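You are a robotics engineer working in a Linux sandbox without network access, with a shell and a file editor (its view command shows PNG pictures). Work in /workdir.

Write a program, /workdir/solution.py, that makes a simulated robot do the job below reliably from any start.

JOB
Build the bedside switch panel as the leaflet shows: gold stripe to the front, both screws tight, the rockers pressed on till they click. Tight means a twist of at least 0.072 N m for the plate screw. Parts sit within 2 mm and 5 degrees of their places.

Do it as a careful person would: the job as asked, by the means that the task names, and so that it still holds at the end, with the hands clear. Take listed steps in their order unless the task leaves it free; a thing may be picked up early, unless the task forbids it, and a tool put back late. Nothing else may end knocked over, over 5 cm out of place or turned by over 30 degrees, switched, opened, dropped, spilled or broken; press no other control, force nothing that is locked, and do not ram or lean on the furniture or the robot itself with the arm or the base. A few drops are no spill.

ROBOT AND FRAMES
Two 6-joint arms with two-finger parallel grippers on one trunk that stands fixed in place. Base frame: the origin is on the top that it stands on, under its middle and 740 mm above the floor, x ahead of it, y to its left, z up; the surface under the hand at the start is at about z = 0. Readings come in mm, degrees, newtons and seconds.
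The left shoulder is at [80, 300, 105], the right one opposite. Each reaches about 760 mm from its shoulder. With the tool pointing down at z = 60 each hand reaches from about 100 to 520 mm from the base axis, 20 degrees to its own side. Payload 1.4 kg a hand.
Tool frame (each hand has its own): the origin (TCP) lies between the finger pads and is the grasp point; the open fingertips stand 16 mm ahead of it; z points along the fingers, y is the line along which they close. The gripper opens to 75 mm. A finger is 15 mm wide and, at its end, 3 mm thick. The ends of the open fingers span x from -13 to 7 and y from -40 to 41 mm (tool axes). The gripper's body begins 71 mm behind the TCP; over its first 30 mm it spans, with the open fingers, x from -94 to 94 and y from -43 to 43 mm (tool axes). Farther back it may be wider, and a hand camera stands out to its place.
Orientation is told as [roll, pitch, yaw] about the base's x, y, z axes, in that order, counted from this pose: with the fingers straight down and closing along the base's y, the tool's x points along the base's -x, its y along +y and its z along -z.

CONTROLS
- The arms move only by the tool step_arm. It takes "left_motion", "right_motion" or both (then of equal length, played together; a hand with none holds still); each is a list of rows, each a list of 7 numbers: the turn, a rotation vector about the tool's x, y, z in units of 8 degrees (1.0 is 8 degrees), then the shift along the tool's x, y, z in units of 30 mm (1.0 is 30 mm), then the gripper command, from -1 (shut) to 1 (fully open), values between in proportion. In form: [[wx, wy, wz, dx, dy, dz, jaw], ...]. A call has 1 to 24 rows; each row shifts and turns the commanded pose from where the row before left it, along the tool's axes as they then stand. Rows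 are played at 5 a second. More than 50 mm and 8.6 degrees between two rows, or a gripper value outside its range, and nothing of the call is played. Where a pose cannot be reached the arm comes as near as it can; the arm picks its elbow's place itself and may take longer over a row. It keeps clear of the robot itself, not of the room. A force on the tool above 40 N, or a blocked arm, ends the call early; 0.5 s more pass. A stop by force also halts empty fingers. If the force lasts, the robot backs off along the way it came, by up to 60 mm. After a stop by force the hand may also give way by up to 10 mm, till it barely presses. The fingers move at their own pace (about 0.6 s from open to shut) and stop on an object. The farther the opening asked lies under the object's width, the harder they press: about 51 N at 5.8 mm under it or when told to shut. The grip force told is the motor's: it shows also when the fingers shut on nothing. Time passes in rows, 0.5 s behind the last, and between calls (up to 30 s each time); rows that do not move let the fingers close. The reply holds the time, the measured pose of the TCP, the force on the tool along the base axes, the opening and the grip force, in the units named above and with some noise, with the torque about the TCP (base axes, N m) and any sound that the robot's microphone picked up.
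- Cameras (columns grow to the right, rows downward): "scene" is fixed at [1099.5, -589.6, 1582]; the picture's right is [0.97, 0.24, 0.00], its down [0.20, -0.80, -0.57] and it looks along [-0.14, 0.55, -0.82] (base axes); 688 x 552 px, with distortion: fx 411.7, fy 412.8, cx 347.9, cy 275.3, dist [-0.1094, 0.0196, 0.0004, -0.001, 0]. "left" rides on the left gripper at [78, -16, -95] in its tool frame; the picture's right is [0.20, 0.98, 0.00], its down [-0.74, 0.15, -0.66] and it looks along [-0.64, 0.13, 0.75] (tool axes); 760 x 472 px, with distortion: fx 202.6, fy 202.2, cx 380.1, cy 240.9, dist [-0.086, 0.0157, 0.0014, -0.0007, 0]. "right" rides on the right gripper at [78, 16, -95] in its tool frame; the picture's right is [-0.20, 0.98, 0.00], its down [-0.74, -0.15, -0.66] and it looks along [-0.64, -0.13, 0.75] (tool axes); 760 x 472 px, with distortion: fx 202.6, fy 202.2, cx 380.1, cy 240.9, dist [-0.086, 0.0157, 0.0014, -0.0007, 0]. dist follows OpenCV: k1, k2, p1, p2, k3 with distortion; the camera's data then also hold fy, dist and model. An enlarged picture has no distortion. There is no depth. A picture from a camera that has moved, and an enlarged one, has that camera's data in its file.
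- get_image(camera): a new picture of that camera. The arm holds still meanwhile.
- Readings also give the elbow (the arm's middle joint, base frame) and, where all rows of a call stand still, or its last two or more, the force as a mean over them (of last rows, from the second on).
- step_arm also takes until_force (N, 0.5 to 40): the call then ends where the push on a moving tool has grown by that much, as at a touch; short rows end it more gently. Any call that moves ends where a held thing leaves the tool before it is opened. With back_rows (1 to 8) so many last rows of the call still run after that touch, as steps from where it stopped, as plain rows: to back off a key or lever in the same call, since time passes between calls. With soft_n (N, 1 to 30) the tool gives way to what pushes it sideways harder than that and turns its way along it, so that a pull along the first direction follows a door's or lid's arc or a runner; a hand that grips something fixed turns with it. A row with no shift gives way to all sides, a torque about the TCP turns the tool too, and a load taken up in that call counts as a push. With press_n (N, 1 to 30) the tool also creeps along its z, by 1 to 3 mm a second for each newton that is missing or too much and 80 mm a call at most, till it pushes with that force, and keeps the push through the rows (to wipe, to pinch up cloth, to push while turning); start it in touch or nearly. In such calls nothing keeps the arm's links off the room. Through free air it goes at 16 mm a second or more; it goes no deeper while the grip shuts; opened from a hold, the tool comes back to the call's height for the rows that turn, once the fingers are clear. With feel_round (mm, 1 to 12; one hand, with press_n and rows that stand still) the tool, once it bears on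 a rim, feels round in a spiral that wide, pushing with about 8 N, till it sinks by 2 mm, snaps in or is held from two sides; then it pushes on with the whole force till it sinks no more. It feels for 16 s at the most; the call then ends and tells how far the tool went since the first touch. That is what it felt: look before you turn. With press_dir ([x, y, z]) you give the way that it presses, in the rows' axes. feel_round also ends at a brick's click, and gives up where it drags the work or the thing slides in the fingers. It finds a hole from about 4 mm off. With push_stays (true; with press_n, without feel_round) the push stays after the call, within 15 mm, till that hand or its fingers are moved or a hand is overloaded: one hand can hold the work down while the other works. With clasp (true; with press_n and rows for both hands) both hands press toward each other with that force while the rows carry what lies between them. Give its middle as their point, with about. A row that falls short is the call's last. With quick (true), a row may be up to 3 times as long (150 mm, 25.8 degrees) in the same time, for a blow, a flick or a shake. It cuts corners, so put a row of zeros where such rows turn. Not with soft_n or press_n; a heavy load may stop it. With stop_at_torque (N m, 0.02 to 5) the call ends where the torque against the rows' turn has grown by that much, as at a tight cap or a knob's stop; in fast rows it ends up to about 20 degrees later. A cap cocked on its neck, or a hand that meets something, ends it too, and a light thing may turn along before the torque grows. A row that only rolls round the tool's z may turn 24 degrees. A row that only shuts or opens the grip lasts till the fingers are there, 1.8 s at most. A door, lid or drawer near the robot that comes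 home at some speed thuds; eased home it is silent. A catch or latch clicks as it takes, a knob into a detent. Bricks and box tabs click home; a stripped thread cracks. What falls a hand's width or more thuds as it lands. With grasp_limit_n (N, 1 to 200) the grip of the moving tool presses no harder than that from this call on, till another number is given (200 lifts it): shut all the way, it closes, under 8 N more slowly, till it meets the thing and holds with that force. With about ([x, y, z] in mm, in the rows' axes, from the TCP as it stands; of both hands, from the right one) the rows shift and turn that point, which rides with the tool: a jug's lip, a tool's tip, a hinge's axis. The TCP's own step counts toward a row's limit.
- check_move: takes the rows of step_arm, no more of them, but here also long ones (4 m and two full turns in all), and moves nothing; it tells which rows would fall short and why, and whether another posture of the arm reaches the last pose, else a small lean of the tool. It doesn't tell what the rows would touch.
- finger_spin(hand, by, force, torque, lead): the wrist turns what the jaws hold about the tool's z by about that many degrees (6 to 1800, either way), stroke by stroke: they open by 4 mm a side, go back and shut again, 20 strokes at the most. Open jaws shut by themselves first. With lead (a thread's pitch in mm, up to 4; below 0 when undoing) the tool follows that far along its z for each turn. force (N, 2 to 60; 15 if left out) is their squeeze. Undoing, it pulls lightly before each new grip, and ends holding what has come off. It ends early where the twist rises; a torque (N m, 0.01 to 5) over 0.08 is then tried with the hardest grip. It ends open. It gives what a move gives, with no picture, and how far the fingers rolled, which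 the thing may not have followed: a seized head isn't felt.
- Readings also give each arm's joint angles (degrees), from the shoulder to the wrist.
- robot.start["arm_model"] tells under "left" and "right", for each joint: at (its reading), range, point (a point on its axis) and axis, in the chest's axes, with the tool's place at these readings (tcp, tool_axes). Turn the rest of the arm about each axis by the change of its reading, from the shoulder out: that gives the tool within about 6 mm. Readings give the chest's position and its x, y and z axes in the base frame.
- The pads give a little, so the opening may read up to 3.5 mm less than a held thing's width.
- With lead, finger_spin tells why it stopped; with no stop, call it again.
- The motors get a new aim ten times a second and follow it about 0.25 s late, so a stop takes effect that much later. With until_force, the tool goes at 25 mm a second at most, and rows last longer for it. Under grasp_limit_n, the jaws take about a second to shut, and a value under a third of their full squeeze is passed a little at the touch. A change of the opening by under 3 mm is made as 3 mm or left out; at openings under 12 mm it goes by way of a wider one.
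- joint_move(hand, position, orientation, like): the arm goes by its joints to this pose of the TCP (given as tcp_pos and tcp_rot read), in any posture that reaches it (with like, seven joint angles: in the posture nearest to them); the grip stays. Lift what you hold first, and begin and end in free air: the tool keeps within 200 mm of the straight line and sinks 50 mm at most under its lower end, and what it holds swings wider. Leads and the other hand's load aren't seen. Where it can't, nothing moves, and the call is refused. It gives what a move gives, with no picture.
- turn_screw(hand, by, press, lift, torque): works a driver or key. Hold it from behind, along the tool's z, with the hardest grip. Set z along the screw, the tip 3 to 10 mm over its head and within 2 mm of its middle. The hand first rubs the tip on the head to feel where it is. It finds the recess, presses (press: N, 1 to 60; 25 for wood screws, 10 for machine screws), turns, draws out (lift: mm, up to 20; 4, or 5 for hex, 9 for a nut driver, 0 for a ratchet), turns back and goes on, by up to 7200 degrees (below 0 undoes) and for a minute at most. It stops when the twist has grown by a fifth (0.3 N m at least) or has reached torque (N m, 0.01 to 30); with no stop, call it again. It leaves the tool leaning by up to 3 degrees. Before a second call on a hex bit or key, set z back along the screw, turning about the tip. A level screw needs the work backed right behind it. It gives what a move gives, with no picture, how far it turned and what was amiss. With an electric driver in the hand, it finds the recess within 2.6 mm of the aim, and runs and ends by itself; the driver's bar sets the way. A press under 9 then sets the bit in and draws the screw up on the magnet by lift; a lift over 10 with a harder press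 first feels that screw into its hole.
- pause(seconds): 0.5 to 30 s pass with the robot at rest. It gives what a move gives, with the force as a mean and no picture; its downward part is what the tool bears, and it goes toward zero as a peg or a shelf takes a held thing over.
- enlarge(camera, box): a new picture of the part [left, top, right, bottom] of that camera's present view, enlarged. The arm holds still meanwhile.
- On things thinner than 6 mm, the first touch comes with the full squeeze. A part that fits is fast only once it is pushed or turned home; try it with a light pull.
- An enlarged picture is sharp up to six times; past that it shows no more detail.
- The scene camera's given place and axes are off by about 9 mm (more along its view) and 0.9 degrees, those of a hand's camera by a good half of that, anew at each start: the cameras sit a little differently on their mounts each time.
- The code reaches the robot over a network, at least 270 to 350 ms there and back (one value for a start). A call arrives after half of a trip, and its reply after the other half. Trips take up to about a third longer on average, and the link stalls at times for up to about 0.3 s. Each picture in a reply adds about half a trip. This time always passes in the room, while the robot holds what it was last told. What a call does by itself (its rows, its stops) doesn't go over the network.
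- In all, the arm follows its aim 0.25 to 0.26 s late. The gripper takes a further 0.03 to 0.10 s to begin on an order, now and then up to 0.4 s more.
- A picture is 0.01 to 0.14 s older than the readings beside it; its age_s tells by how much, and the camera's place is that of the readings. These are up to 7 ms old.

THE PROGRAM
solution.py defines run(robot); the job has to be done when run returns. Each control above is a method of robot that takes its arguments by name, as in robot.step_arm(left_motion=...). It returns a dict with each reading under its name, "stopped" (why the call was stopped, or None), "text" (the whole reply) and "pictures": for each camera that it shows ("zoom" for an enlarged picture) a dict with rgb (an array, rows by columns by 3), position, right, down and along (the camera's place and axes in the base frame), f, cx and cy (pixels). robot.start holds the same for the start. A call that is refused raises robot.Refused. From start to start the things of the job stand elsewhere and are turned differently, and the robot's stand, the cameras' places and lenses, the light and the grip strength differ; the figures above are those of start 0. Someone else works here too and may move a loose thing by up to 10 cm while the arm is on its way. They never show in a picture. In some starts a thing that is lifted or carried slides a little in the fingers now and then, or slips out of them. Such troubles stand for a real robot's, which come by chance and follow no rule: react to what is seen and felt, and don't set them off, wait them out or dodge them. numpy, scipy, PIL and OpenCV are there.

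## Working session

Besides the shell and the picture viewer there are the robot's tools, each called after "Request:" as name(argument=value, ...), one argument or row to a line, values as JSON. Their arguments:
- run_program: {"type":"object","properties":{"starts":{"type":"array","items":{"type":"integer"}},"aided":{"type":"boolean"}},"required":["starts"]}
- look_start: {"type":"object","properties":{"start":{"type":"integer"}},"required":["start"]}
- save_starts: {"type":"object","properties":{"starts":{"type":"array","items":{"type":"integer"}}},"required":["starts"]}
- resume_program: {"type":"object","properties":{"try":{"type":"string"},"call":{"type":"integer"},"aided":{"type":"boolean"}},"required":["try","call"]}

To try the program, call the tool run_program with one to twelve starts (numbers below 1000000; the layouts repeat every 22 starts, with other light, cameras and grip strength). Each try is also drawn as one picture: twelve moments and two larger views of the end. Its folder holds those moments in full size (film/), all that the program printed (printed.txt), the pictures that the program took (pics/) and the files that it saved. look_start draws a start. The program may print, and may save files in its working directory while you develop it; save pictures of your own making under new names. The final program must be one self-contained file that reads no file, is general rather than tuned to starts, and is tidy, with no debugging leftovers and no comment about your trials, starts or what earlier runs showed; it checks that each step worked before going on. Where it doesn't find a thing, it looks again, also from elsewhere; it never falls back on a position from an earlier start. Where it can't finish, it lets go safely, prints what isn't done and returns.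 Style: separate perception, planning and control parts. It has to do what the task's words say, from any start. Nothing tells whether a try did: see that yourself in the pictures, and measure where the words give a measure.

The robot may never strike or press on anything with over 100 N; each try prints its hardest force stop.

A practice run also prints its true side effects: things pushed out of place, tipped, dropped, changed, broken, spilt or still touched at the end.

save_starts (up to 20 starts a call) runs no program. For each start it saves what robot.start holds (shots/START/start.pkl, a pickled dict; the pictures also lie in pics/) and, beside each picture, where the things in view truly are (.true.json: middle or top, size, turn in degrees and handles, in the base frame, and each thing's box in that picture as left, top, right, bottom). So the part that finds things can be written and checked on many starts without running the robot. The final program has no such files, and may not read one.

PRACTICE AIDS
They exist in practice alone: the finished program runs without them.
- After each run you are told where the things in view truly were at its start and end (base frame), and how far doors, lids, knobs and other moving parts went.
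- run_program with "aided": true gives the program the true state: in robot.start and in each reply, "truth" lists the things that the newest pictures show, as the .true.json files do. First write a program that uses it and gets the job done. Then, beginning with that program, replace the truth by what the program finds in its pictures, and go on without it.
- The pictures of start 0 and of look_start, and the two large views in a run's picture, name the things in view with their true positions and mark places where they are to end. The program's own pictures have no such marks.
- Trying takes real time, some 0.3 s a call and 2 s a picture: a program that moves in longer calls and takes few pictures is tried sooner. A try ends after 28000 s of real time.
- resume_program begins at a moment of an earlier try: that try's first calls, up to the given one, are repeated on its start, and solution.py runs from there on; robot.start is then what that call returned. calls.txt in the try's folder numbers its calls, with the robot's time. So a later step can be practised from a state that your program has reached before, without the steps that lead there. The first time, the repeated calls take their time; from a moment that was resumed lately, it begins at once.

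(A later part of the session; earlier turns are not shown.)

```bash
cd /workdir && cat src/parts.py src/things.py src/calib.py
```

```text
# ======================================================================================
# The things of the job (origin in the middle of the underside, front toward -y)
# ======================================================================================

BOX_SIZE, WALL, FLOOR, LEDGE = np.array([269.0, 105.0, 47.0]), 3.8, 6.0, 39.8
GRID_TOP, COVER_TOP, FLANGE, MODULE_TOP = LEDGE + 5.0, 55.0, 15.6, 26.3
SLOTS = (-87.5, -62.5, -37.5, -12.5, 12.5, 37.5, 75.0)
SCREW_X, SCREW_LENGTH, SHANK, HEAD, BLOCK_TOP = 120.0, 25.0, 20.0, 4.2, 11.8
TRAY_HALF, TRAY_FLOOR, TRAY_RIM, BATTENS = np.array([140.0, 135.5]), 4.0, 9.0, 14.0


def box_shape():
    x, y, z = BOX_SIZE / (2, 2, 1)
    s = Shape().block((-x, x), (-y, y), (0, z), fillet=0.3, corner=1.7, filled=False).cuboid((-x, x), (-y, y), (0, FLOOR))
    s.rim((WALL - x, x - WALL), (WALL - y, y - WALL), z, out=-1)
    s.rim((WALL - x, x - WALL), (WALL - y, y - WALL), FLOOR, out=0, weight=0.4)
    s.block((-29.5, 29.5), (-13.5, 13.5), (FLOOR, 10.6), corner=1.5, foot=1, filled=False)
    s.rim((-26.5, 26.5), (-10.5, 10.5), 10.6, out=-1).rim((-26.5, 26.5), (-10.5, 10.5), FLOOR, out=0)
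    for k in (-1, 1):
        s.cuboid((-x, x), (k * y, k * (y - WALL)), (0, z)).cuboid((k * x, k * (x - WALL)), (-y, y), (0, z))
        s.cuboid((-29.5, 29.5), (k * 10.5, k * 13.5), (FLOOR, 10.6)).cuboid((k * 26.5, k * 29.5), (-13.5, 13.5), (FLOOR, 10.6))
        s.block(sorted((k * 104, k * (x - 2))), (-30, 30), (FLOOR, LEDGE), foot=1)
        s.circle((k * SCREW_X, 0, LEDGE), 2.7, out=-1)
        s.rod(k * 110, 19, (LEDGE + 0.5, LEDGE + 5), 3).circle((k * 110, 19, 46.7), 1.5, out=1, count=8)
    return s


def grid_shape():
    s = Shape().block((-128, 128), (-30, 30), (0, 5), fillet=0.3, corner=2, foot=1, filled=False)
    bars = (-100, -75, -50, -25, 0, 25, 50, 100)
    for a, b in zip(bars, bars[1:]):
        s.rim((a + 1.25, b - 1.25), (-20.5, 20.5), 5, Z, -1).rim((a + 1.25, b - 1.25), (-20.5, 20.5), 0, -Z, -1)
    for a in bars[1:-1]:
        s.cuboid((a - 1.25, a + 1.25), (-20.5, 20.5), (0, 5))
    for k in (-1, 1):
        s.cuboid((-128, 128), (k * 20.5, k * 30), (0, 5)).cuboid((k * 98.75, k * 128), (-30, 30), (0, 5))
        s.circle((k * SCREW_X, 0, 5), 3.4, out=-1).circle((k * 110, 19, 5), 3.6, out=-1)
    return s


def cover_shape():
    x, y = BOX_SIZE[:2] / 2
    s = Shape().block((-x, x), (-y, y), (0, 8), fillet=0.5, corner=3, foot=1, filled=False)
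    s.rim((-100.75, 100.75), (-24.25, 24.25), 8, Z, -1).rim((-100.75, 100.75), (-24.25, 24.25), 0, -Z, -1)
    s.rim((-100.3, 100.3), (-42, -38), 8, out=0)
    for k in (-1, 1):
        s.cuboid((-x, x), (k * 24.25, k * y), (0, 8)).cuboid((k * 100.75, k * x), (-y, y), (0, 8))
        s.circle((k * SCREW_X, 0, 8), 3.4, out=-1)
    return s


def terminal_shape():
    s = Shape().block((-26, 26), (-10, 10), (0, 20), fillet=0.5, foot=1)
    for k in range(-2, 3):
        s.circle((10 * k, 0, 20.1), 2.8)
    return s


def module_shape(half):
    s = Shape().block((1.15 - half, half - 1.15), (-20.3, 20.3), (0, FLANGE), corner=0.5, foot=0.6)
    s.block((-half, half), (-28, 28), (FLANGE, FLANGE + 2), foot=1)
    return s.block((-half, half), (-23.6, 23.6), (FLANGE + 2, MODULE_TOP), fillet=1, foot=0.5)


def switch_shape():
    return module_shape(12.2).block((-5, 5), (-7.5, 7.5), (MODULE_TOP, 30.5), fillet=0.8, foot=1)


def jack_shape():
    s, mouth = module_shape(12.2), [(-6, 4.85), (6, 4.85), (6, -4.05), (3, -4.05), (3, -6.4), (-3, -6.4), (-3, -4.05), (-6, -4.05)]
    for a, b in zip(mouth, mouth[1:] + mouth[:1]):
        s.line((*a, MODULE_TOP + 0.1), (*b, MODULE_TOP + 0.1), Z)
    return s


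def socket_shape():
    s = module_shape(24.7).circle((0, 0, MODULE_TOP + 0.1), 19.5, weight=0.5, count=32)
    return s.circle((-9.5, 0, MODULE_TOP + 0.1), 2.6).circle((9.5, 0, MODULE_TOP + 0.1), 2.6)


def rocker_shape():
    return Shape().block((-11, 11), (-22, 22), (0, 11), fillet=1, foot=1)


def screw_shape():
    s = Shape().rod(0, 0, (1, SHANK - 1), 2.48).rod(0, 0, (SHANK + 0.3, SCREW_LENGTH - 1.2), HEAD, weight=2)
    return s.circle((0, 0, SHANK), HEAD, -Z, 1).circle((0, 0, SCREW_LENGTH), HEAD, Z, 1, fillet=1.35, count=24).circle((0, 0, 0), 2.48, -Z, 1, 0.5)


def block_shape():
    return Shape().block((-35, 35), (-11, 11), (0, BLOCK_TOP), fillet=0.6, corner=2, foot=1)


def leaflet_shape():
    """The leaning leaflet with its two dark drawings; the origin lies under the middle of its lower edge."""
    board = Shape().rim((-210, 210), (0, 297), 0, out=0).cuboid((-210, 210), (0, 297), (-6, 0))
    board.rim((12.8, 188.4), (10.6, 78.2), 0, out=0, weight=2).rim((36, 165.6), (29.8, 59), 0, out=0, weight=2)
    drawing = [(-164, 39.4), (-52.8, 10.6), (-36.8, 41), (-37.2, 58.2), (-146.8, 85.8), (-163.2, 56.6)]
    for a, b in zip(drawing, drawing[1:] + drawing[:1]):
        board.line((*a, 0), (*b, 0), Z, weight=2)
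    return Shape().add(board, pose((0, 0, 5.5), rot("x", 60)))


def hand_shape(width):
    """The gripper in its tool frame: the fingers' edges, and solids for the fingers and the body."""
    s = Shape()
    for k in (-1, 1):
        def at(x, y, z):
            return np.array([x, k * (width / 2 + y), z])
        ridge = [at(6, 3.92, 12), at(6, 8.1, -11.6), at(6, 17.84, -35)]
        for a, b in zip(ridge, ridge[1:]):
            out = unit(np.cross(b - a, X))
            s.line(a, b, X, unit(out * np.sign(out[1]) * k - 0.5 * X), 1.5)
        s.line(at(6.26, 0.6, 15.6), at(6.26, 2.0, 15.6), X, Z, weight=3)
        s.line(at(-8.6, 0.2, 13), at(-33, 1.0, -15), -k * Y, unit(np.array([-1, 0, 0.7])))
        s.line(at(4, 0.2, 15.9), at(-7.6, 0.2, 15.9), -k * Y, Z)
        levels = [[at(6, 0, z), at(6, y, z), at(x, 0, z), at(x, 2.5, z)] for x, y, z in FINGER]
        for a, b in zip(levels, levels[1:]):
            s.solid(a + b)
    return s.cuboid((-94, 6), (-48, 48), (-101, -70))


TIP = np.array([0.0, 0.0, 15.0])
FINGER = ((-7.5, 3.0, 15.7), (-30, 8.0, -12), (-74, 28.0, -58), (-88, 26.0, -70))


class Grip:
    """A way to hold a thing. The fingers close along its y (turn 0 or 180) or along its x (90 or 270) and
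    lean about that line; their lowest corner is at `floor`, and the pads' middle over `centre`."""

    PAD = np.array([(x, 0, z) for z in np.arange(15.7, -9, -0.5) for x in np.arange(6, 0.815 * z - 20.3, -0.5)])

    def __init__(self, turn, lean, centre, width, floor, top):
        self.turn, self.lean, self.centre, self.width = turn, lean, np.array(centre, float), width
        R = rot("z", turn) @ rot("y", -lean) @ DOWN
        pad = self.PAD @ R.T
        rise = floor - pad[:, 2].min()
        touch = pad[pad[:, 2] + rise <= top].mean(0)
        self.pose = pose((centre[0] - touch[0], centre[1] - touch[1], rise), R)
        self.cost = abs(lean) + (lean / 10) ** 2 + abs(centre[0]) / 8

    def squared(self, held):
        """A thing's pose in the tool's frame once the closing pads have squared and centred it."""
        at = (*self.centre, self.pose[2, 3] - 12)
        R = from_rotvec(np.degrees(np.cross(held[:3, :3] @ self.pose[:3, 1], Y))) @ held[:3, :3]
        return pose(apply(held, at) * (1, 0, 1) - R @ at, R)


def grips(turns, centres, width, floor, top, leans=range(-25, 41, 5)):
    return [Grip(t, a, c, width, floor, top) for t in turns for c in centres for a in leans]


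ACROSS_Y, ACROSS_X, MIDDLE = (0, 180), (90, 270), [(0, 0)]


class Kind:
    """A sort of part: its edges, the blocks that it fills, its places in the box and the ways to hold it."""

    def __init__(self, name, shape, blocks, seats, ways, entry=0.0, symmetric=False, drop=0.0, plug=None):
        self.name, self.shape, self.blocks, self.grips = name, shape, blocks, ways
        self.seats = [pose(p) for p in seats]
        self.turns = (0, 180) if symmetric else (0,)
        self.entry, self.drop, self.plug = entry, drop, plug
        self.low, self.high = np.min(blocks, (0, 2)), np.max(blocks, (0, 2))
        self.corners = np.array(list(itertools.product(*zip(self.low, self.high))))
        self.skin = np.array([p for xs, ys, zs in blocks for y in ys for p in spread((xs[0], y, zs[0]), (xs[1], y, zs[0]), 20)])

    def dipped(self, side):
        """The pose in which the lower corner on this side of the plug hangs low, just inside its opening."""
        if not side.any():
            return np.eye(4)
        corner = side * (*self.plug, 0)
        about_y, about_x = np.degrees((0.9, 1.1) / np.array(self.plug)) * side[:2]
        return pose(corner - 0.7 * side, rot("y", about_y) @ rot("x", -about_x)) @ pose(-corner)


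def both(half):
    return -half, half


def frame_blocks(outer, inner, zs):
    (x, y), (u, v) = outer, inner
    return [(both(x), (-y, -v), zs), (both(x), (v, y), zs), ((-x, -u), both(y), zs), ((u, x), both(y), zs)]


def module_kind(name, shape, half, slots, symmetric, extra=()):
    blocks = [(both(half), both(28), (0, FLANGE + 2)), (both(half), both(23.5), (0, MODULE_TOP)), *extra]
    ways = grips(ACROSS_Y, MIDDLE, 47, FLANGE + 5, MODULE_TOP) + grips(ACROSS_X, MIDDLE, 2 * half, FLANGE + 5, MODULE_TOP)
    return Kind(name, shape, blocks, [(x, 0, GRID_TOP - FLANGE) for x in slots], ways, FLANGE, symmetric, 9.0, (half - 1.15, 20.3))


BOX = Kind("box", box_shape(), frame_blocks(BOX_SIZE[:2] / 2, BOX_SIZE[:2] / 2 - WALL, (0, BOX_SIZE[2]))
           + [(both(134), both(52), (0, FLOOR)), ((-134, -104), both(30), (0, LEDGE)), ((104, 134), both(30), (0, LEDGE))], [],
           grips(ACROSS_Y, [(x, y) for x in range(-99, 100, 33) for y in both(50.6)], WALL, 24, 47, range(0, 41, 10)))
TERMINAL = Kind("terminal block", terminal_shape(), [(both(26), both(10), (0, 20))], [(0, 0, FLOOR)],
                grips(ACROSS_Y, MIDDLE, 20, 11, 20) + grips(ACROSS_X, MIDDLE, 52, 11, 20), 4.6, symmetric=True, plug=(26, 10))
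GRID = Kind("grid frame", grid_shape(), frame_blocks((128, 30), (98.75, 20.5), (0, 5)), [(0, 0, LEDGE)],
            grips(ACROSS_Y, [(x, 0) for x in (0, -40, 40)], 60, -2, 5)
            + grips(ACROSS_X, [(x, 0) for x in (0, -25, 25, -50, 50)], 2.5, -1.5, 5), 7.2)
SWITCH = module_kind("switch module", switch_shape(), 12.2, SLOTS[:5], True, [(both(5), both(8), (0, 30.4))])
JACK = module_kind("telephone jack module", jack_shape(), 12.2, SLOTS[5:6], False)
SOCKET = module_kind("socket module", socket_shape(), 24.7, SLOTS[6:], True)
COVER = Kind("cover plate", cover_shape(), frame_blocks(BOX_SIZE[:2] / 2, (100.75, 24.25), (0, 8)), [(0, 0, BOX_SIZE[2])],
             grips(ACROSS_Y, [(x, y) for x in (0, -40, 40) for y in both(38.4)], 28.3, 3.5, 8, range(-10, 21, 5)), 8.5, drop=7.0)
SCREW = Kind("screw", screw_shape(), [(both(3.5), both(3.5), (0, SCREW_LENGTH))], [(x, 0, LEDGE) for x in both(SCREW_X)],
             grips(range(0, 360, 15), MIDDLE, 2 * HEAD, 17.5, SCREW_LENGTH, (0,)), COVER_TOP - LEDGE)
for _grip in SCREW.grips:
    _grip.pose[:2, 3] = 0
ROCKER = Kind("switch rocker", rocker_shape(), [(both(11), both(22), (0, 11))], [(x, 0, GRID_TOP - FLANGE + MODULE_TOP) for x in SLOTS[:5]],
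              grips(ACROSS_Y, MIDDLE, 44, 3, 11) + grips(ACROSS_X, MIDDLE, 22, 5, 11), 4.2, symmetric=True, drop=2.0)


class Thing:
    """A part: its pose in the base frame while it is loose, or its seat in the box's frame once it is in."""

    def __init__(self, kind, T):
        self.kind, self.pose, self.seat, self.key = kind, T, None, object()


class Scene:
    """What is known of the table."""

    def __init__(self):
        self.box, self.leaflet, self.trays, self.things, self.fixtures = None, None, [], [], []

    def pose_of(self, thing, box=None):
        return thing.pose if thing.seat is None else (self.box if box is None else box) @ thing.seat

    def surroundings(self, without=None):
        """Everything but the box and what is in it."""
        found = Obstacles().add(self.leaflet @ pose((0, 0, 5.5), rot("x", 60)), both(210), (0, 297), (-6, 0))
        for T in self.trays:
            for block in frame_blocks(TRAY_HALF, TRAY_HALF - 3, (0, TRAY_RIM)) + [(*map(both, TRAY_HALF), (0, TRAY_FLOOR))]:
                found.add(T, *block)
        for fixture in self.fixtures:
            found.add(*fixture)
        for thing in self.things:
            if thing.seat is None and thing is not without:
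                for block in thing.kind.blocks:
                    found.add(thing.pose, *block)
        return found

    def assembly(self, without=None):
        """The box and what is in it, in the box's frame."""
        found = Obstacles()
        for kind, T in [(BOX, np.eye(4))] + [(t.kind, t.seat) for t in self.things if t.seat is not None and t is not without]:
            for block in kind.blocks:
                found.add(T, *block)
        return found

    def assembly_shape(self, weights=None):
        """The box and what is in it; `weights` says how much each kind's edges count."""
        shape = Shape()
        for kind, T in [(BOX, np.eye(4))] + [(t.kind, t.seat) for t in self.things if t.seat is not None]:
            shape.add(kind.shape, T, 1.0 if weights is None else weights.get(kind, 0.0))
        return shape

    def level_at(self, p):
        on_tray = any((np.abs(apply(inv(T), p)[:2]) < TRAY_HALF).all() for T in self.trays)
        return TRAY_FLOOR * on_tray

    def holds(self, kind):
        return [thing for thing in self.things if thing.kind is kind and thing.seat is not None]

    def obstacles(self, without=None):
        return self.surroundings(without).joined(self.assembly(without), self.box)


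class Calibration:
    """What one arm's readings leave out: joint offsets, give and play, the seat of the base and of the camera."""

    # Rows: offsets (deg), give (deg per N m), play with the motor's push, play with gravity, base, camera.
    MEAN = np.array([[0, 0, 0, 0, 0, 0], [0, 0.05, 0.04, 0.35, 0.3, 0.02], [-0.18, -0.06, -0.01, -0.03, -0.07, -0.07],
                     [0, 0, 0, 0.15, 0.12, 0.08], [0, 0, -1, 0, -0.8, 0], [0, 0, 0, 0, 0, 0]], float)
    SPREAD = np.array([[0.5, 0.6, 0.6, 3.0, 1.5, 2.0], [0.01, 0.02, 0.03, 0.12, 0.15, 0.1], [0.03] * 6,
                       [0.01, 0.01, 0.01, 0.15, 0.06, 0.05], [12, 5, 4, 0.2, 0.35, 0.05], [4, 4, 4, 0.6, 0.6, 0.6]])
    JITTER = np.array([0.07, 0.03, 0.03, 0.07, 0.05, 0.05])

    def __init__(self, kinematics, mount):
        self.kinematics, self.mount = kinematics, mount
        self.values = self.MEAN.copy()
        self.covariance = np.diag(self.SPREAD.ravel() ** 2)

    def terms(self, q, lag):
        load = self.kinematics.gravity(q)
        return np.array([np.ones(6), load, np.tanh(lag / 0.2), np.tanh(load / 0.05)])

    def error(self, q, lag):
        """True joint angles less the read ones; lag is how far the command leads each joint."""
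        return (self.terms(q, lag) * self.values[:4]).sum(0)

    @property
    def seat(self):
        foot = pose(self.kinematics.base)
        return foot @ from_twist(self.values[4]) @ inv(foot)

    @property
    def lens(self):
        """The camera's pose in the tool's frame."""
        return self.mount @ from_twist(self.values[5])

    def tool(self, q, lag=np.zeros(6)):
        return self.seat @ self.kinematics.forward(q + self.error(q, lag))

    def joints(self, T):
        """The joint readings that put the tool truly at T."""
        q = self.kinematics.inverse(inv(self.seat) @ T)[0]
        return q - self.error(q - self.values[0], np.zeros(6))

    def slopes(self, q, lag, point):
        """How a point that rides with the camera moves and turns with each of the 36 values."""
        terms, seat = self.terms(q, lag), self.seat
        pivots, axes, tool = self.kinematics.frames(q + (terms * self.values[:4]).sum(0))
        camera = seat @ tool @ self.lens
        joints = turning(apply(seat, pivots), axes @ seat[:3, :3].T, point)
        return np.hstack([joints * t for t in terms] + [moving(pose(self.kinematics.base), point), moving(camera, point)])

    def doubt(self, q, lag, point):
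        """Covariance of the pose of a thing at this point, as the camera would see it."""
        J = self.slopes(q, lag, point)
        return J @ self.covariance @ J.T + (J[:, :6] * self.JITTER ** 2) @ J[:, :6].T


def turning(pivots, axes, point):
    """Shift and turn (6 x n) at a point for one degree about each axis."""
    return np.hstack([np.cross(axes, point - pivots) * np.pi / 180, axes]).T


def moving(T, point):
    """Shift and turn (6 x 6) at a point for a millimetre along, and a degree about, each axis of T."""
    return np.hstack([np.vstack([T[:3, :3], np.zeros((3, 3))]), turning(T[:3, 3], T[:3, :3].T, point)])


class Survey:
    """Adjusts an arm's calibration, and the places of the things it has seen, to all of its sightings."""

    FLOOR = np.diag([0.2, 0.2, 0.2, 0.06, 0.06, 0.04]) ** 2
    LEVEL = np.array([300.0, 300.0, 0.15, 0.05, 0.05, 100.0])

    def __init__(self, calibration):
        self.calibration = calibration
        self.places, self.firsts, self.sightings, self.grips = {}, {}, [], []

    def add(self, key, level, shot, fit):
        """A thing that lies flat at this level, and has not moved since it got this key, was fitted in a shot."""
        if key not in self.places:
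            self.places[key] = self.firsts[key] = flat_pose(*fit.pose[:2, 3], level, yaw_of(fit.pose))
        self.sightings.append((key, shot.q, shot.lag, inv(shot.camera) @ fit.pose, fit.covariance))

    def add_fingers(self, lens, fit):
        """The fingers were fitted in the tool's frame, with the camera taken to sit at `lens`."""
        self.grips.append((inv(lens) @ fit.pose, fit.covariance + np.diag([0.3, 0.15, 0.3, 0.15, 0.3, 0.2]) ** 2))

    def adjust(self, rounds=3):
        c, keys = self.calibration, list(self.places)
        size = 36 + 6 * len(keys)
        for _ in range(rounds):
            weights = np.r_[c.SPREAD.ravel(), np.tile(self.LEVEL, len(keys))] ** -2.0
            away = np.concatenate([(c.values - c.MEAN).ravel()] + [difference(self.places[k], self.firsts[k]) for k in keys])
            normal, pull = np.diag(weights), -weights * away
            for columns, J, misfit, covariance in self.equations(keys):
                W = np.linalg.inv(covariance)
                W /= max(1.0, np.sqrt(misfit @ W @ misfit / 16.0))
                normal[np.ix_(columns, columns)] += J.T @ W @ J
                pull[columns] -= J.T @ W @ misfit
            covariance = np.linalg.solve(normal, np.eye(size))
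            step = covariance @ pull
            c.values, c.covariance = c.values + step[:36].reshape(6, 6), covariance[:36, :36]
            for i, key in enumerate(keys):
                self.places[key] = nudged(self.places[key], step[36 + 6 * i:42 + 6 * i])

    def equations(self, keys):
        c = self.calibration
        home = np.array([0.0, 25.0, 76.0, 79.0, 90.0, 0.0])
        at = c.tool(home)[:3, 3]
        yield np.arange(30), c.slopes(home, np.zeros(6), at)[:3, :30], at - c.kinematics.forward(home)[:3, 3], 9.0 * np.eye(3)
        for seen, covariance in self.grips:
            yield np.arange(30, 36), moving(c.lens, np.zeros(3)), twist(c.lens @ seen), covariance
        for key, q, lag, seen, covariance in self.sightings:
            T = c.tool(q, lag) @ c.lens @ seen
            J = c.slopes(q, lag, T[:3, 3])
            columns = np.r_[:36, 36 + 6 * keys.index(key) + np.arange(6)]
            noise = 2 * covariance + self.FLOOR + (J[:, :6] * c.JITTER ** 2) @ J[:, :6].T
            yield columns, np.hstack([J, -np.eye(6)]), difference(T, self.places[key]), noise


def spot(calibration, shot, shape, guess, shift, turn, others=()):
    """Fit a thing that lies flat within about `shift` mm and `turn` degrees of the guess."""
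    doubt = calibration.doubt(shot.q, shot.lag, guess[:3, 3]) + np.diag([shift, shift, 0.5, 0.1, 0.1, turn]) ** 2
    reach = np.sqrt(np.diag(doubt)) * 1.4
    pic = shot.pictures[0]
    step = max(1.0, reach[0] / 9, 2.0 * np.linalg.norm(guess[:3, 3] - pic.pose[:3, 3]) / pic.focal[0])
    swing = min(2.5, np.degrees(step / min(np.abs(shape.corners[:, :2]).max(), 100)))
    offsets = lattice(x=(reach[0], step), y=(reach[1], step), z=(reach[2] - step / 2, 1.3 * step), yaw=(reach[5] - swing / 2, swing))
    return locate(shape, guess, shot.pictures, offsets, step, doubt, others)


def spot_held(shot, shape, tool, held, shift):
    """Fit a thing between the fingers, where it may have slid by about `shift` mm or swung round the pads."""
    shape, frame = Shape().add(shape, held), np.kron(np.eye(2), tool[:3, :3])

    def fitted(swing, rock):
        offsets = lattice(x=(shift, 1), y=(shift, 1), z=(shift, 1), pitch=(swing - 1, 2.5)) @ frame.T
        doubt = np.array([shift, 0.7 * shift, shift, rock, swing, rock])
        return locate(shape, tool, shot.pictures, offsets, 1.0, frame @ np.diag(doubt ** 2) @ frame.T)

    fit = fitted(max(1.5 * shift, 3.0), 1.5)
    if np.ptp(shape.corners, axis=0).max() < 100:
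        firm = fitted(0.04, 0.04)
        if abs(twist(inv(tool) @ fit.pose)[4]) < 2.5 and firm.support > fit.support - 0.1 or firm.support > fit.support:
            fit = firm
    fit.pose = fit.pose @ held
    return fit
```

```bash
cd /workdir && cat src/plan.py src/plan2.py src/plan3.py
```

```text
# ======================================================================================
# Planning: clearance, grasps and paths
# ======================================================================================


class Obstacles:
    """Blocks that the arm keeps clear of, and the table."""

    def __init__(self):
        self.backs, self.halves = np.zeros((0, 4, 4)), np.zeros((0, 3))

    def add(self, T, xs, ys, zs):
        span = np.array([xs, ys, zs], float)
        self.backs = np.concatenate([self.backs, [inv(T @ pose(span.mean(1)))]])
        self.halves = np.vstack([self.halves, np.ptp(span, axis=1) / 2])
        return self

    def joined(self, other, T):
        """These blocks and the other ones, which are given in a frame at pose T."""
        union = Obstacles()
        union.backs, union.halves = np.concatenate([self.backs, other.backs @ inv(T)]), np.vstack([self.halves, other.halves])
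        return union

    def distance(self, points):
        gap = points[:, 2].copy()
        if len(self.halves):
            local = points @ self.backs[:, :3, :3].transpose(0, 2, 1) + self.backs[:, None, :3, 3]
            out = np.abs(local) - self.halves[:, None]
            gaps = np.sqrt((np.maximum(out, 0) ** 2).sum(2)) + np.minimum(out.max(2), 0)
            gap = np.minimum(gap, gaps.min(0))
        return gap


class Body:
    """An arm as a set of spheres, each with the room it should keep round it."""

    def __init__(self, kinematics):
        self.kinematics = kinematics
        finger = []
        for (x0, y0, z0), (x1, y1, z1) in zip(FINGER, FINGER[1:]):
            for t in np.linspace(0, 1, int((z0 - z1) / 7) + 1, endpoint=False):
                x, y, z = x0 + t * (x1 - x0), y0 + t * (y1 - y0), z0 + t * (z1 - z0)
                finger += [(6, 0, z), (x, 0, z), *spread((6, y, z), (x, 3, z), 14)]
        self.finger = np.array(finger)
        rail = [(x, y, -84, 15) for x in np.linspace(-80, -8, 5) for y in np.linspace(-36, 36, 5)]
        motor = [(-44, 0, z, 36) for z in (-115, -140, -166)]
        camera = [(78, -16 * kinematics.sign, -97, 20), (50, -10 * kinematics.sign, -112, 14), (20, 0, -120, 14)]
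        self.hand = np.array(rail + motor + camera, float)

    def gripper(self, width):
        """Points of the hand in the tool's frame, and the room that each needs."""
        fingers = np.vstack([(self.finger + (0, width / 2, 0)) * (1, k, 1) for k in (-1, 1)])
        return np.vstack([self.hand[:, :3], fingers]), np.r_[self.hand[:, 3] + 4, np.minimum(0.05 * (15.7 - fingers[:, 2]), 3)]

    def spheres(self, q, width, load):
        pivots, _, tool = self.kinematics.frames(q)
        up = unit(np.cross(pivots[3] - pivots[2], np.cross(Z, pivots[3] - pivots[2])))
        links = np.vstack([np.linspace(pivots[1], pivots[2], 18), np.linspace(pivots[2] + 50 * up, pivots[3], 10),
                           np.linspace(pivots[3], pivots[4], 3)])
        points, radii = self.gripper(width)
        return np.vstack([links, apply(tool, np.vstack([points, load[:, :3]]))]), np.r_[np.full(len(links), 37.0), radii, load[:, 3]]

    def clearance(self, q, width, obstacles, load=np.zeros((0, 4)), seat=np.eye(4)):
        points, radii = self.spheres(q, width, load)
        return (obstacles.distance(apply(seat, points)) - radii).min()


def row_cost(kinematics, path):
    """Running length of a joint path, in millimetres of the tool, with a degree counted as five."""
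    poses = [kinematics.forward(q) for q in path]
    steps = [twist(inv(a) @ b) for a, b in zip(poses, poses[1:])]
    costs = [max(np.linalg.norm(v[:3]), 5 * np.linalg.norm(v[3:]), 2 * np.abs(b - a).max())
             for v, a, b in zip(steps, path, path[1:])]
    return np.r_[0, np.cumsum(costs)]


def between(a, b, step=2.0):
    """Joint angles along the straight way from a to b."""
    return np.linspace(a, b, int(np.abs((b - a) * (1, 1, 1, 0.6, 0.5, 0.3)).max() / step) + 2)


def find_way(start, goal, room):
    """Joint angles from start to goal, by way of other postures where needed; room(q) is the clearance at q."""
    spare = [min(room(start), 4.0) - 0.5, min(room(goal), 4.0) - 0.5]

    def free(a, b):
        way = between(a, b)
        for q in way[np.argsort(np.arange(len(way)) % 4, kind="stable")]:
            away = [np.abs(q - end).max() for end in (start, goal)]
            if room(q) < min(4.0, *(s + 0.3 * d for s, d in zip(spare, away))):
                return False
        return True

    if free(start, goal):
        return between(start, goal)
    dice, raised = np.random.default_rng(0), np.array([0, -1.0, 0, 0, 0, 0])
    detours = [[(start + goal) / 2 + raised * a + (0, 0, b, 0, 0, 0)] for a in (6, 12, 20, 30) for b in (0, a / 2, a)]
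    detours += [[start + raised * a + (0, 0, b, 0, 0, 0), goal + raised * a + (0, 0, b, 0, 0, 0)]
                for a in (5, 10, 18, 30, 45) for b in (0, a / 2, a)]
    for i in range(300):
        stops = [start + t * (goal - start) for t in sorted(dice.random(2))]
        detours.append([q + raised * 12 + dice.normal(size=6) * (6 + i / 15) for q in stops])
    for stops in detours:
        stops = [start] + [np.clip(q, Kinematics.LOW + (5, 5, 30, 5, 5, 5), Kinematics.HIGH - 5) for q in stops] + [goal]
        if all(room(q) > 4 for q in stops[1:-1]) and all(free(a, b) for a, b in zip(stops, stops[1:])):
            return np.vstack([between(a, b) for a, b in zip(stops, stops[1:])])
    return None


def pointing(kinematics, p, lean, swing, roll):
    """Rotation of a tool near p that leans away from its arm, swings toward the middle and rolls."""
    away = p - kinematics.base
    heading = np.degrees(np.arctan2(away[1], away[0]))
    return rot("z", heading) @ rot("y", -lean) @ rot("x", -kinematics.sign * swing) @ rot("z", roll) @ DOWN


def viewpoints(calibration, frame, q, points, distances):
    """Tool poses from which the hand's camera sees the points, the best first; q is the present posture."""
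    kinematics, lens, middle = calibration.kinematics, calibration.lens, points.mean(0)
    aim = rot("x", -33)
    found = []
    for distance, height, round_, roll in itertools.product(distances, (42, 56, 70, 84), range(0, 360, 30), range(0, 360, 30)):
        R = rot("z", round_) @ rot("y", 90 + height)
        camera = pose(middle - distance * R[:, 2], R @ rot("z", roll) @ aim)
        T = camera @ inv(lens)
        if T[2, 3] > 80 and T[2, 2] < -0.5 and kinematics.margin(T) > 6:
            frame.pose = camera
            seen = frame.open_view(points).mean()
            travel = np.abs((kinematics.inverse(T)[0] - q) * (1, 1, 1, 0.7, 0.7, 0.6)).max()
            found.append((seen + height / 250 - distance / 800 - travel / 400, T))
    return [T for _, T in sorted(found, key=lambda item: -item[0])]


class Pushes:
    """Fingertip pushes square to the box's walls, and what each does to the box, in the box's frame."""

    SPIN, DRAG = 120.0, 9.0
    LENGTHS = (6, 10, 15, 21, 28, 37, 48, 60, 75, 92, 112, 135)

    def __init__(self):
        x, y = BOX_SIZE[:2] / 2
        along = (-116, -85, -58, -35, -16, 0, 16, 35, 58, 85, 116)
        spots = [(s, k * y, 0, -k) for k in (-1, 1) for s in along]
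        spots += [(k * x, s, -k, 0) for k in (-1, 1) for s in (-36, -18, 0, 18, 36)]
        rows = np.array([(*spot, length) for spot in spots for length in self.LENGTHS], float)
        self.point, self.normal, self.length = rows[:, 0:2], rows[:, 2:4], rows[:, 4]
        self.lever = self.point[:, 0] * self.normal[:, 1] - self.point[:, 1] * self.normal[:, 0]
        self.result, self.halfway = self.motion(1.0), self.motion(0.5)

    def motion(self, fraction):
        """The box's x, y and yaw after this fraction of each push."""
        slide = fraction * self.length / (1 + (self.lever / self.SPIN) ** 2)
        turn = slide * self.lever / self.SPIN ** 2
        chord = self.normal * (slide * np.sinc(turn / (2 * np.pi)))[:, None]
        return np.c_[carried(np.c_[0 * chord, np.degrees(turn / 2)], chord), np.degrees(turn)]


def carried(states, local):
    """Points (or x, y, yaw) given in the frames of box states, in the base frame; the two broadcast."""
    c, s = np.cos(np.radians(states[..., 2])), np.sin(np.radians(states[..., 2]))
    columns = [states[..., 0] + c * local[..., 0] - s * local[..., 1], states[..., 1] + s * local[..., 0] + c * local[..., 1]]
    return np.stack(columns + [states[..., 2] + local[..., 2]] if local.shape[-1] == 3 else columns, -1)


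def state_of(T):
    return np.r_[T[:2, 3], yaw_of(T)]


def placed(state):
    return flat_pose(state[0], state[1], 0, state[2])


def friction(state, later):
    """Force and moment (N mm) about its middle that slide the box on toward a later state, for each newton of drag."""
    motion = np.r_[later[:2] - state[:2], Pushes.SPIN * np.radians(wrap(later[2] - state[2]))]
    fx, fy, moment = unit(motion)
    return np.array([fx, fy, 0, 0, 0, moment * Pushes.SPIN])


class Station:
    """A place for the box: along a fence of the yard, at about this yaw, with gaps (and their play) to two fences."""

    def __init__(self, yard, yaw, wanted):
        self.yard, self.fences = yard, list(wanted)
        self.gap, self.play = np.array(list(wanted.values()), float).T
        normals = yard.fences()[self.fences, :2]
        self.state = np.array([0, 0, yaw + wrap(np.degrees(np.arctan2(normals[0, 1], normals[0, 0])) + 90 - yaw, 180)])
        self.state[:2] = np.linalg.solve(normals, self.gap - yard.gaps(self.state)[self.fences])

    def miss(self, states):
        """How far box states lie from here; under one is near enough."""
        off = np.abs(self.yard.gaps(states)[..., self.fences] - self.gap) / self.play
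        return np.maximum(off.max(-1), np.abs(wrap(states[..., 2] - self.state[2])) / 5)


class Yard:
    """The free table between the leaflet and the trays, where the box is pushed about."""

    ORIGIN, CELL, CELLS = np.array([290.0, -260.0]), 15.0, (28, 35)
    TILTS = sorted(itertools.product((0, 12, 24, 36, 46), (0, 15, 30)), key=lambda tilt: np.hypot(*tilt))
    TIP_HEIGHT = 32.0

    def __init__(self, scene, arms):
        self.scene, self.arms, self.pushes = scene, arms, Pushes()
        leaflet = Scene()
        leaflet.leaflet = scene.leaflet
        around = leaflet.surroundings()
        self.tilts = np.full((2, *self.CELLS, 2), np.nan)
        for (k, arm), cell in itertools.product(enumerate(arms), np.ndindex(self.CELLS)):
            p = np.r_[self.ORIGIN + np.array(cell) * self.CELL, self.TIP_HEIGHT + 15]
            if p[1] * arm.kinematics.sign > -90:
                for (lean, swing), roll in itertools.product(self.TILTS, (0, 80 * arm.kinematics.sign)):
                    T = pose(p, pointing(arm.kinematics, p, lean, swing, roll))
                    if arm.reaches(T, around, 0, rise=25, spare=3):
                        self.tilts[(k, *cell)] = T[:2, 2]
                        break

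    def fences(self):
        """Lines (inward normal and offset) along the left tray, the right tray, the leaflet and the table's far edge."""
        left, right = self.scene.trays
        sides = [(-left[:3, 0], apply(left, (-TRAY_HALF[0], 0, 0))), (right[:3, 0], apply(right, (TRAY_HALF[0], 0, 0))),
                 (-self.scene.leaflet[:3, 1], self.scene.leaflet[:3, 3]), (-X, 690 * X)]
        return np.array([np.r_[n[:2], n @ p] for n, p in sides])

    def gaps(self, states):
        """Room between the box and each fence."""
        fences, yaw = self.fences(), np.radians(states[..., 2:])
        along = np.abs(np.cos(yaw) * fences[:, 0] + np.sin(yaw) * fences[:, 1])
        across = np.abs(np.cos(yaw) * fences[:, 1] - np.sin(yaw) * fences[:, 0])
        return states[..., :2] @ fences[:, :2].T - fences[:, 2] - along * BOX_SIZE[0] / 2 - across * BOX_SIZE[1] / 2

    def route(self, state, goal):
        """Box states from one to the other, about 12 mm apart, that keep off the fences."""
        way = np.r_[goal[:2] - state[:2], wrap(goal[2] - state[2])]
        t = np.linspace(0, 1, int(np.linalg.norm(way * (1, 1, 2.2)) / 12) + 3)[:, None]
        states, normals = state + t * way, self.fences()[:, :2]
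        wanted = np.minimum(16, np.minimum(self.gaps(state) + 60 * t, self.gaps(goal) + 60 * (1 - t)))
        for _ in range(30):
            states[1:-1] = (states[:-2] + 6 * states[1:-1] + states[2:]) / 8
            states[:, :2] += 0.7 * np.maximum(wanted - self.gaps(states), 0) @ normals
        return states

    def hold_for(self, route, opening):
        """The arm and the grip on a wall that take the box farthest along a route, and over how many of its states."""
        around, before, best = self.scene.surroundings(), self.scene.obstacles(), (-np.inf, None, None, 0)
        for arm, grip in itertools.product(self.arms, BOX.grips):
            if arm.reaches(placed(route[0]) @ grip.pose, before, opening, rise=30, spare=1):
                count = 1
                while count < len(route) and arm.reaches(placed(route[count]) @ grip.pose, around, opening, 30, spare=2):
                    count += 1
                merit = count + 3 * (count == len(route)) - grip.lean / 40 - abs(grip.centre[0]) / 100
                if count > 1 and merit > best[0]:
                    best = merit, arm, grip, count
        return best[1:]

    def workable(self, states):
        """For each state and push: whether an arm can make it, and where the box ends."""
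        pushes, states = self.pushes, states[:, None]
        result = carried(states, pushes.result)
        able = np.ones((2, *result.shape[:2]), bool)
        for state, back in ((states, 8), (result, 0)):
            cell = np.round((carried(state, pushes.point - back * pushes.normal) - self.ORIGIN) / self.CELL).astype(int)
            i, j = np.moveaxis(np.clip(cell, 0, np.array(self.CELLS) - 1), -1, 0)
            able &= dot(self.tilts[:, i, j], carried(state, pushes.normal) - state[..., :2]) > -0.03
        least = np.minimum(self.gaps(states) - 0.5, 2 + 0.06 * pushes.length[:, None])
        free = (self.gaps(result) > least).all(-1) & (self.gaps(carried(states, pushes.halfway)) > least).all(-1)
        return able.any(0) & free, result

    def plan(self, state, miss, barred=()):
        """The first push of the shortest series after which miss(states) is under one."""
        states, firsts, costs, seen = state[None], np.array([-1]), np.zeros(1), np.zeros(0, int)
        for depth in range(14):
            found = []
            for part in np.array_split(np.arange(len(states)), len(states) // 200 + 1):
                able, result = self.workable(states[part])
                if not depth:
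                    able[:, list(barred)] = False
                i, push = np.nonzero(able)
                cost = costs[part][i] + (self.pushes.length[push] / 150) ** 2
                found.append((result[i, push], np.where(depth, firsts[part][i], push), cost))
            states, firsts, costs = map(np.concatenate, zip(*found))
            if not len(states):
                break
            misses = miss(states)
            if misses.min() < 0.7:
                best = np.argmin(np.where(misses < 0.7, costs + misses, np.inf))
                return firsts[best], depth + 1
            cells = np.round(np.c_[states[:, :2] / 8, states[:, 2] % 360 / 4]).astype(int) @ (1, 200, 40000)
            order = np.argsort(costs, kind="stable")
            keep = order[np.unique(cells[order], return_index=True)[1]]
            keep = keep[~np.isin(cells[keep], seen)]
            keep = keep[np.argsort(misses[keep])[:1200]]
            states, firsts, costs, seen = states[keep], firsts[keep], costs[keep], np.r_[seen, cells[keep]]
        return None, 0

    def strokes(self, push):
        """Ways for an arm to make a push, the best first: the arm, its tool's poses and the wall's normals on the way."""
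        pushes, found = self.pushes, []
        states = carried(state_of(self.scene.box), np.array([pushes.motion(t)[push] for t in np.linspace(0, 1, 7)]))
        points = carried(states, pushes.point[push])
        normals = np.c_[carried(states, pushes.normal[push]) - states[:, :2], np.zeros(7)]
        for arm, (lean, swing), roll in itertools.product(self.arms, self.TILTS, range(-100, 101, 20)):
            R = pointing(arm.kinematics, np.r_[points[3], 0], lean, swing, roll)
            finger = SHUT_FINGERS @ R.T
            rise = self.TIP_HEIGHT - finger[:, 2].min()
            finger = finger[finger[:, 2] + rise < COVER_TOP]
            ahead = finger @ normals.T
            overhang = (ahead.max(0) - ahead[finger[:, 2] < finger[:, 2].min() + 8].max(0)).max()
            way = [pose(np.r_[p - finger[a > a.max() - 0.7].mean(0)[:2], rise], R) for p, a in zip(points, ahead.T)]
            if overhang < 0.8 and min(arm.kinematics.margin(T) for T in way[::6]) > 4:
                toward = min((normals @ R[:, 2]).min(), 0.25)
                found.append((np.hypot(lean, swing) - 100 * toward + abs(roll) / 10, arm, way, normals))
        return [item[1:] for item in sorted(found, key=lambda item: item[0])]


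SHUT_FINGERS = np.array([p for (x0, y0, z0), (x1, y1, z1) in zip(FINGER, FINGER[1:]) for k in (-1, 1)
                         for a, b in (((6, k * (y0 - 1.5), z0), (6, k * (y1 - 1.5), z1)), ((x0, k, z0), (x1, k, z1)))
                         for p in spread(a, b, 1.0)])


class Placing:
    """A grip that takes a thing to its seat, stopping `short` above it where the fingers have no room."""

    def __init__(self, grip, seat, short):
        self.grip, self.seat, self.short = grip, seat, short
        self.cost = grip.cost + 2.0 * short


class Handling:
    """Chooses how an arm is to take a thing up and bring it to a seat."""

    def __init__(self, scene, arm, thing):
        self.scene, self.arm, self.thing = scene, arm, thing
        self.obstacles, self.inside = scene.obstacles(thing), scene.assembly(thing)

    def opening(self, grip, T):
        """An opening with which the fingers can go down round the thing lying at T, or None."""
        for play in (12, 7):
            width = min(max(grip.width + play, 12), 75)
            if self.arm.reaches(T @ grip.pose, self.obstacles, width, rise=22, spare=0.2, load=NO_LOAD):
                return width
        return None

    def short(self, tool, width):
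        """How far above this pose in the box's frame the fingers have to stop."""
        points, radii = self.arm.body.gripper(width + 4)
        points = apply(tool, points)
        return next((h for h in np.arange(0, 20, 0.5) if (self.inside.distance(points + h * Z) - radii).min() > 0.3), 20.0)

    def placings(self, seat, box):
        kind, around, found = self.thing.kind, self.scene.surroundings(self.thing), []
        for turn, grip in itertools.product(kind.turns, kind.grips):
            turned = seat @ pose(R=rot("z", turn))
            if self.arm.reaches(box @ turned @ grip.pose, around, grip.width + 4, rise=kind.entry + 10, load=NO_LOAD):
                found.append(Placing(grip, turned, self.short(turned @ grip.pose, grip.width)))
        return sorted((placing for placing in found if placing.short <= kind.drop), key=lambda placing: placing.cost)

    def choose(self, seat, box):
        """The cost, the placing and, where the grip has to be changed, the first grip and where to set the thing down."""
        placings, T = self.placings(seat, box), self.thing.pose
        first = sorted((grip for grip in self.thing.kind.grips if self.opening(grip, T)), key=lambda grip: grip.cost)
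        best = min(((p.cost, p, None, None) for p in placings if p.grip in first), default=(np.inf, None, None, None), key=lambda c: c[0])
        if self.thing.kind in (GRID, COVER, SCREW):
            return best
        sign = self.arm.kinematics.sign
        spots = [flat_pose(x, sign * y, 0, yaw) for x, y in STAGING for yaw in range(0, 360, 15)]
        spots = [S for S in spots if self.obstacles.distance(apply(S, self.thing.kind.corners * (1.3, 1.3, 0) + 8 * Z)).min() > 7.9]
        for placing in placings:
            if placing.cost + 25 < best[0]:
                for S, grip in itertools.product([S for S in spots if self.opening(placing.grip, S)], first[:6]):
                    if self.arm.kinematics.margin(S @ placing.grip.pose) > 12 and self.arm.kinematics.margin(S @ grip.pose) > 12 and self.opening(grip, S):
                        return placing.cost + 25, placing, grip, S
        return best


STAGING = ((285, 330), (285, 390), (230, 350), (290, 280))
NO_LOAD = np.zeros((0, 4))
```

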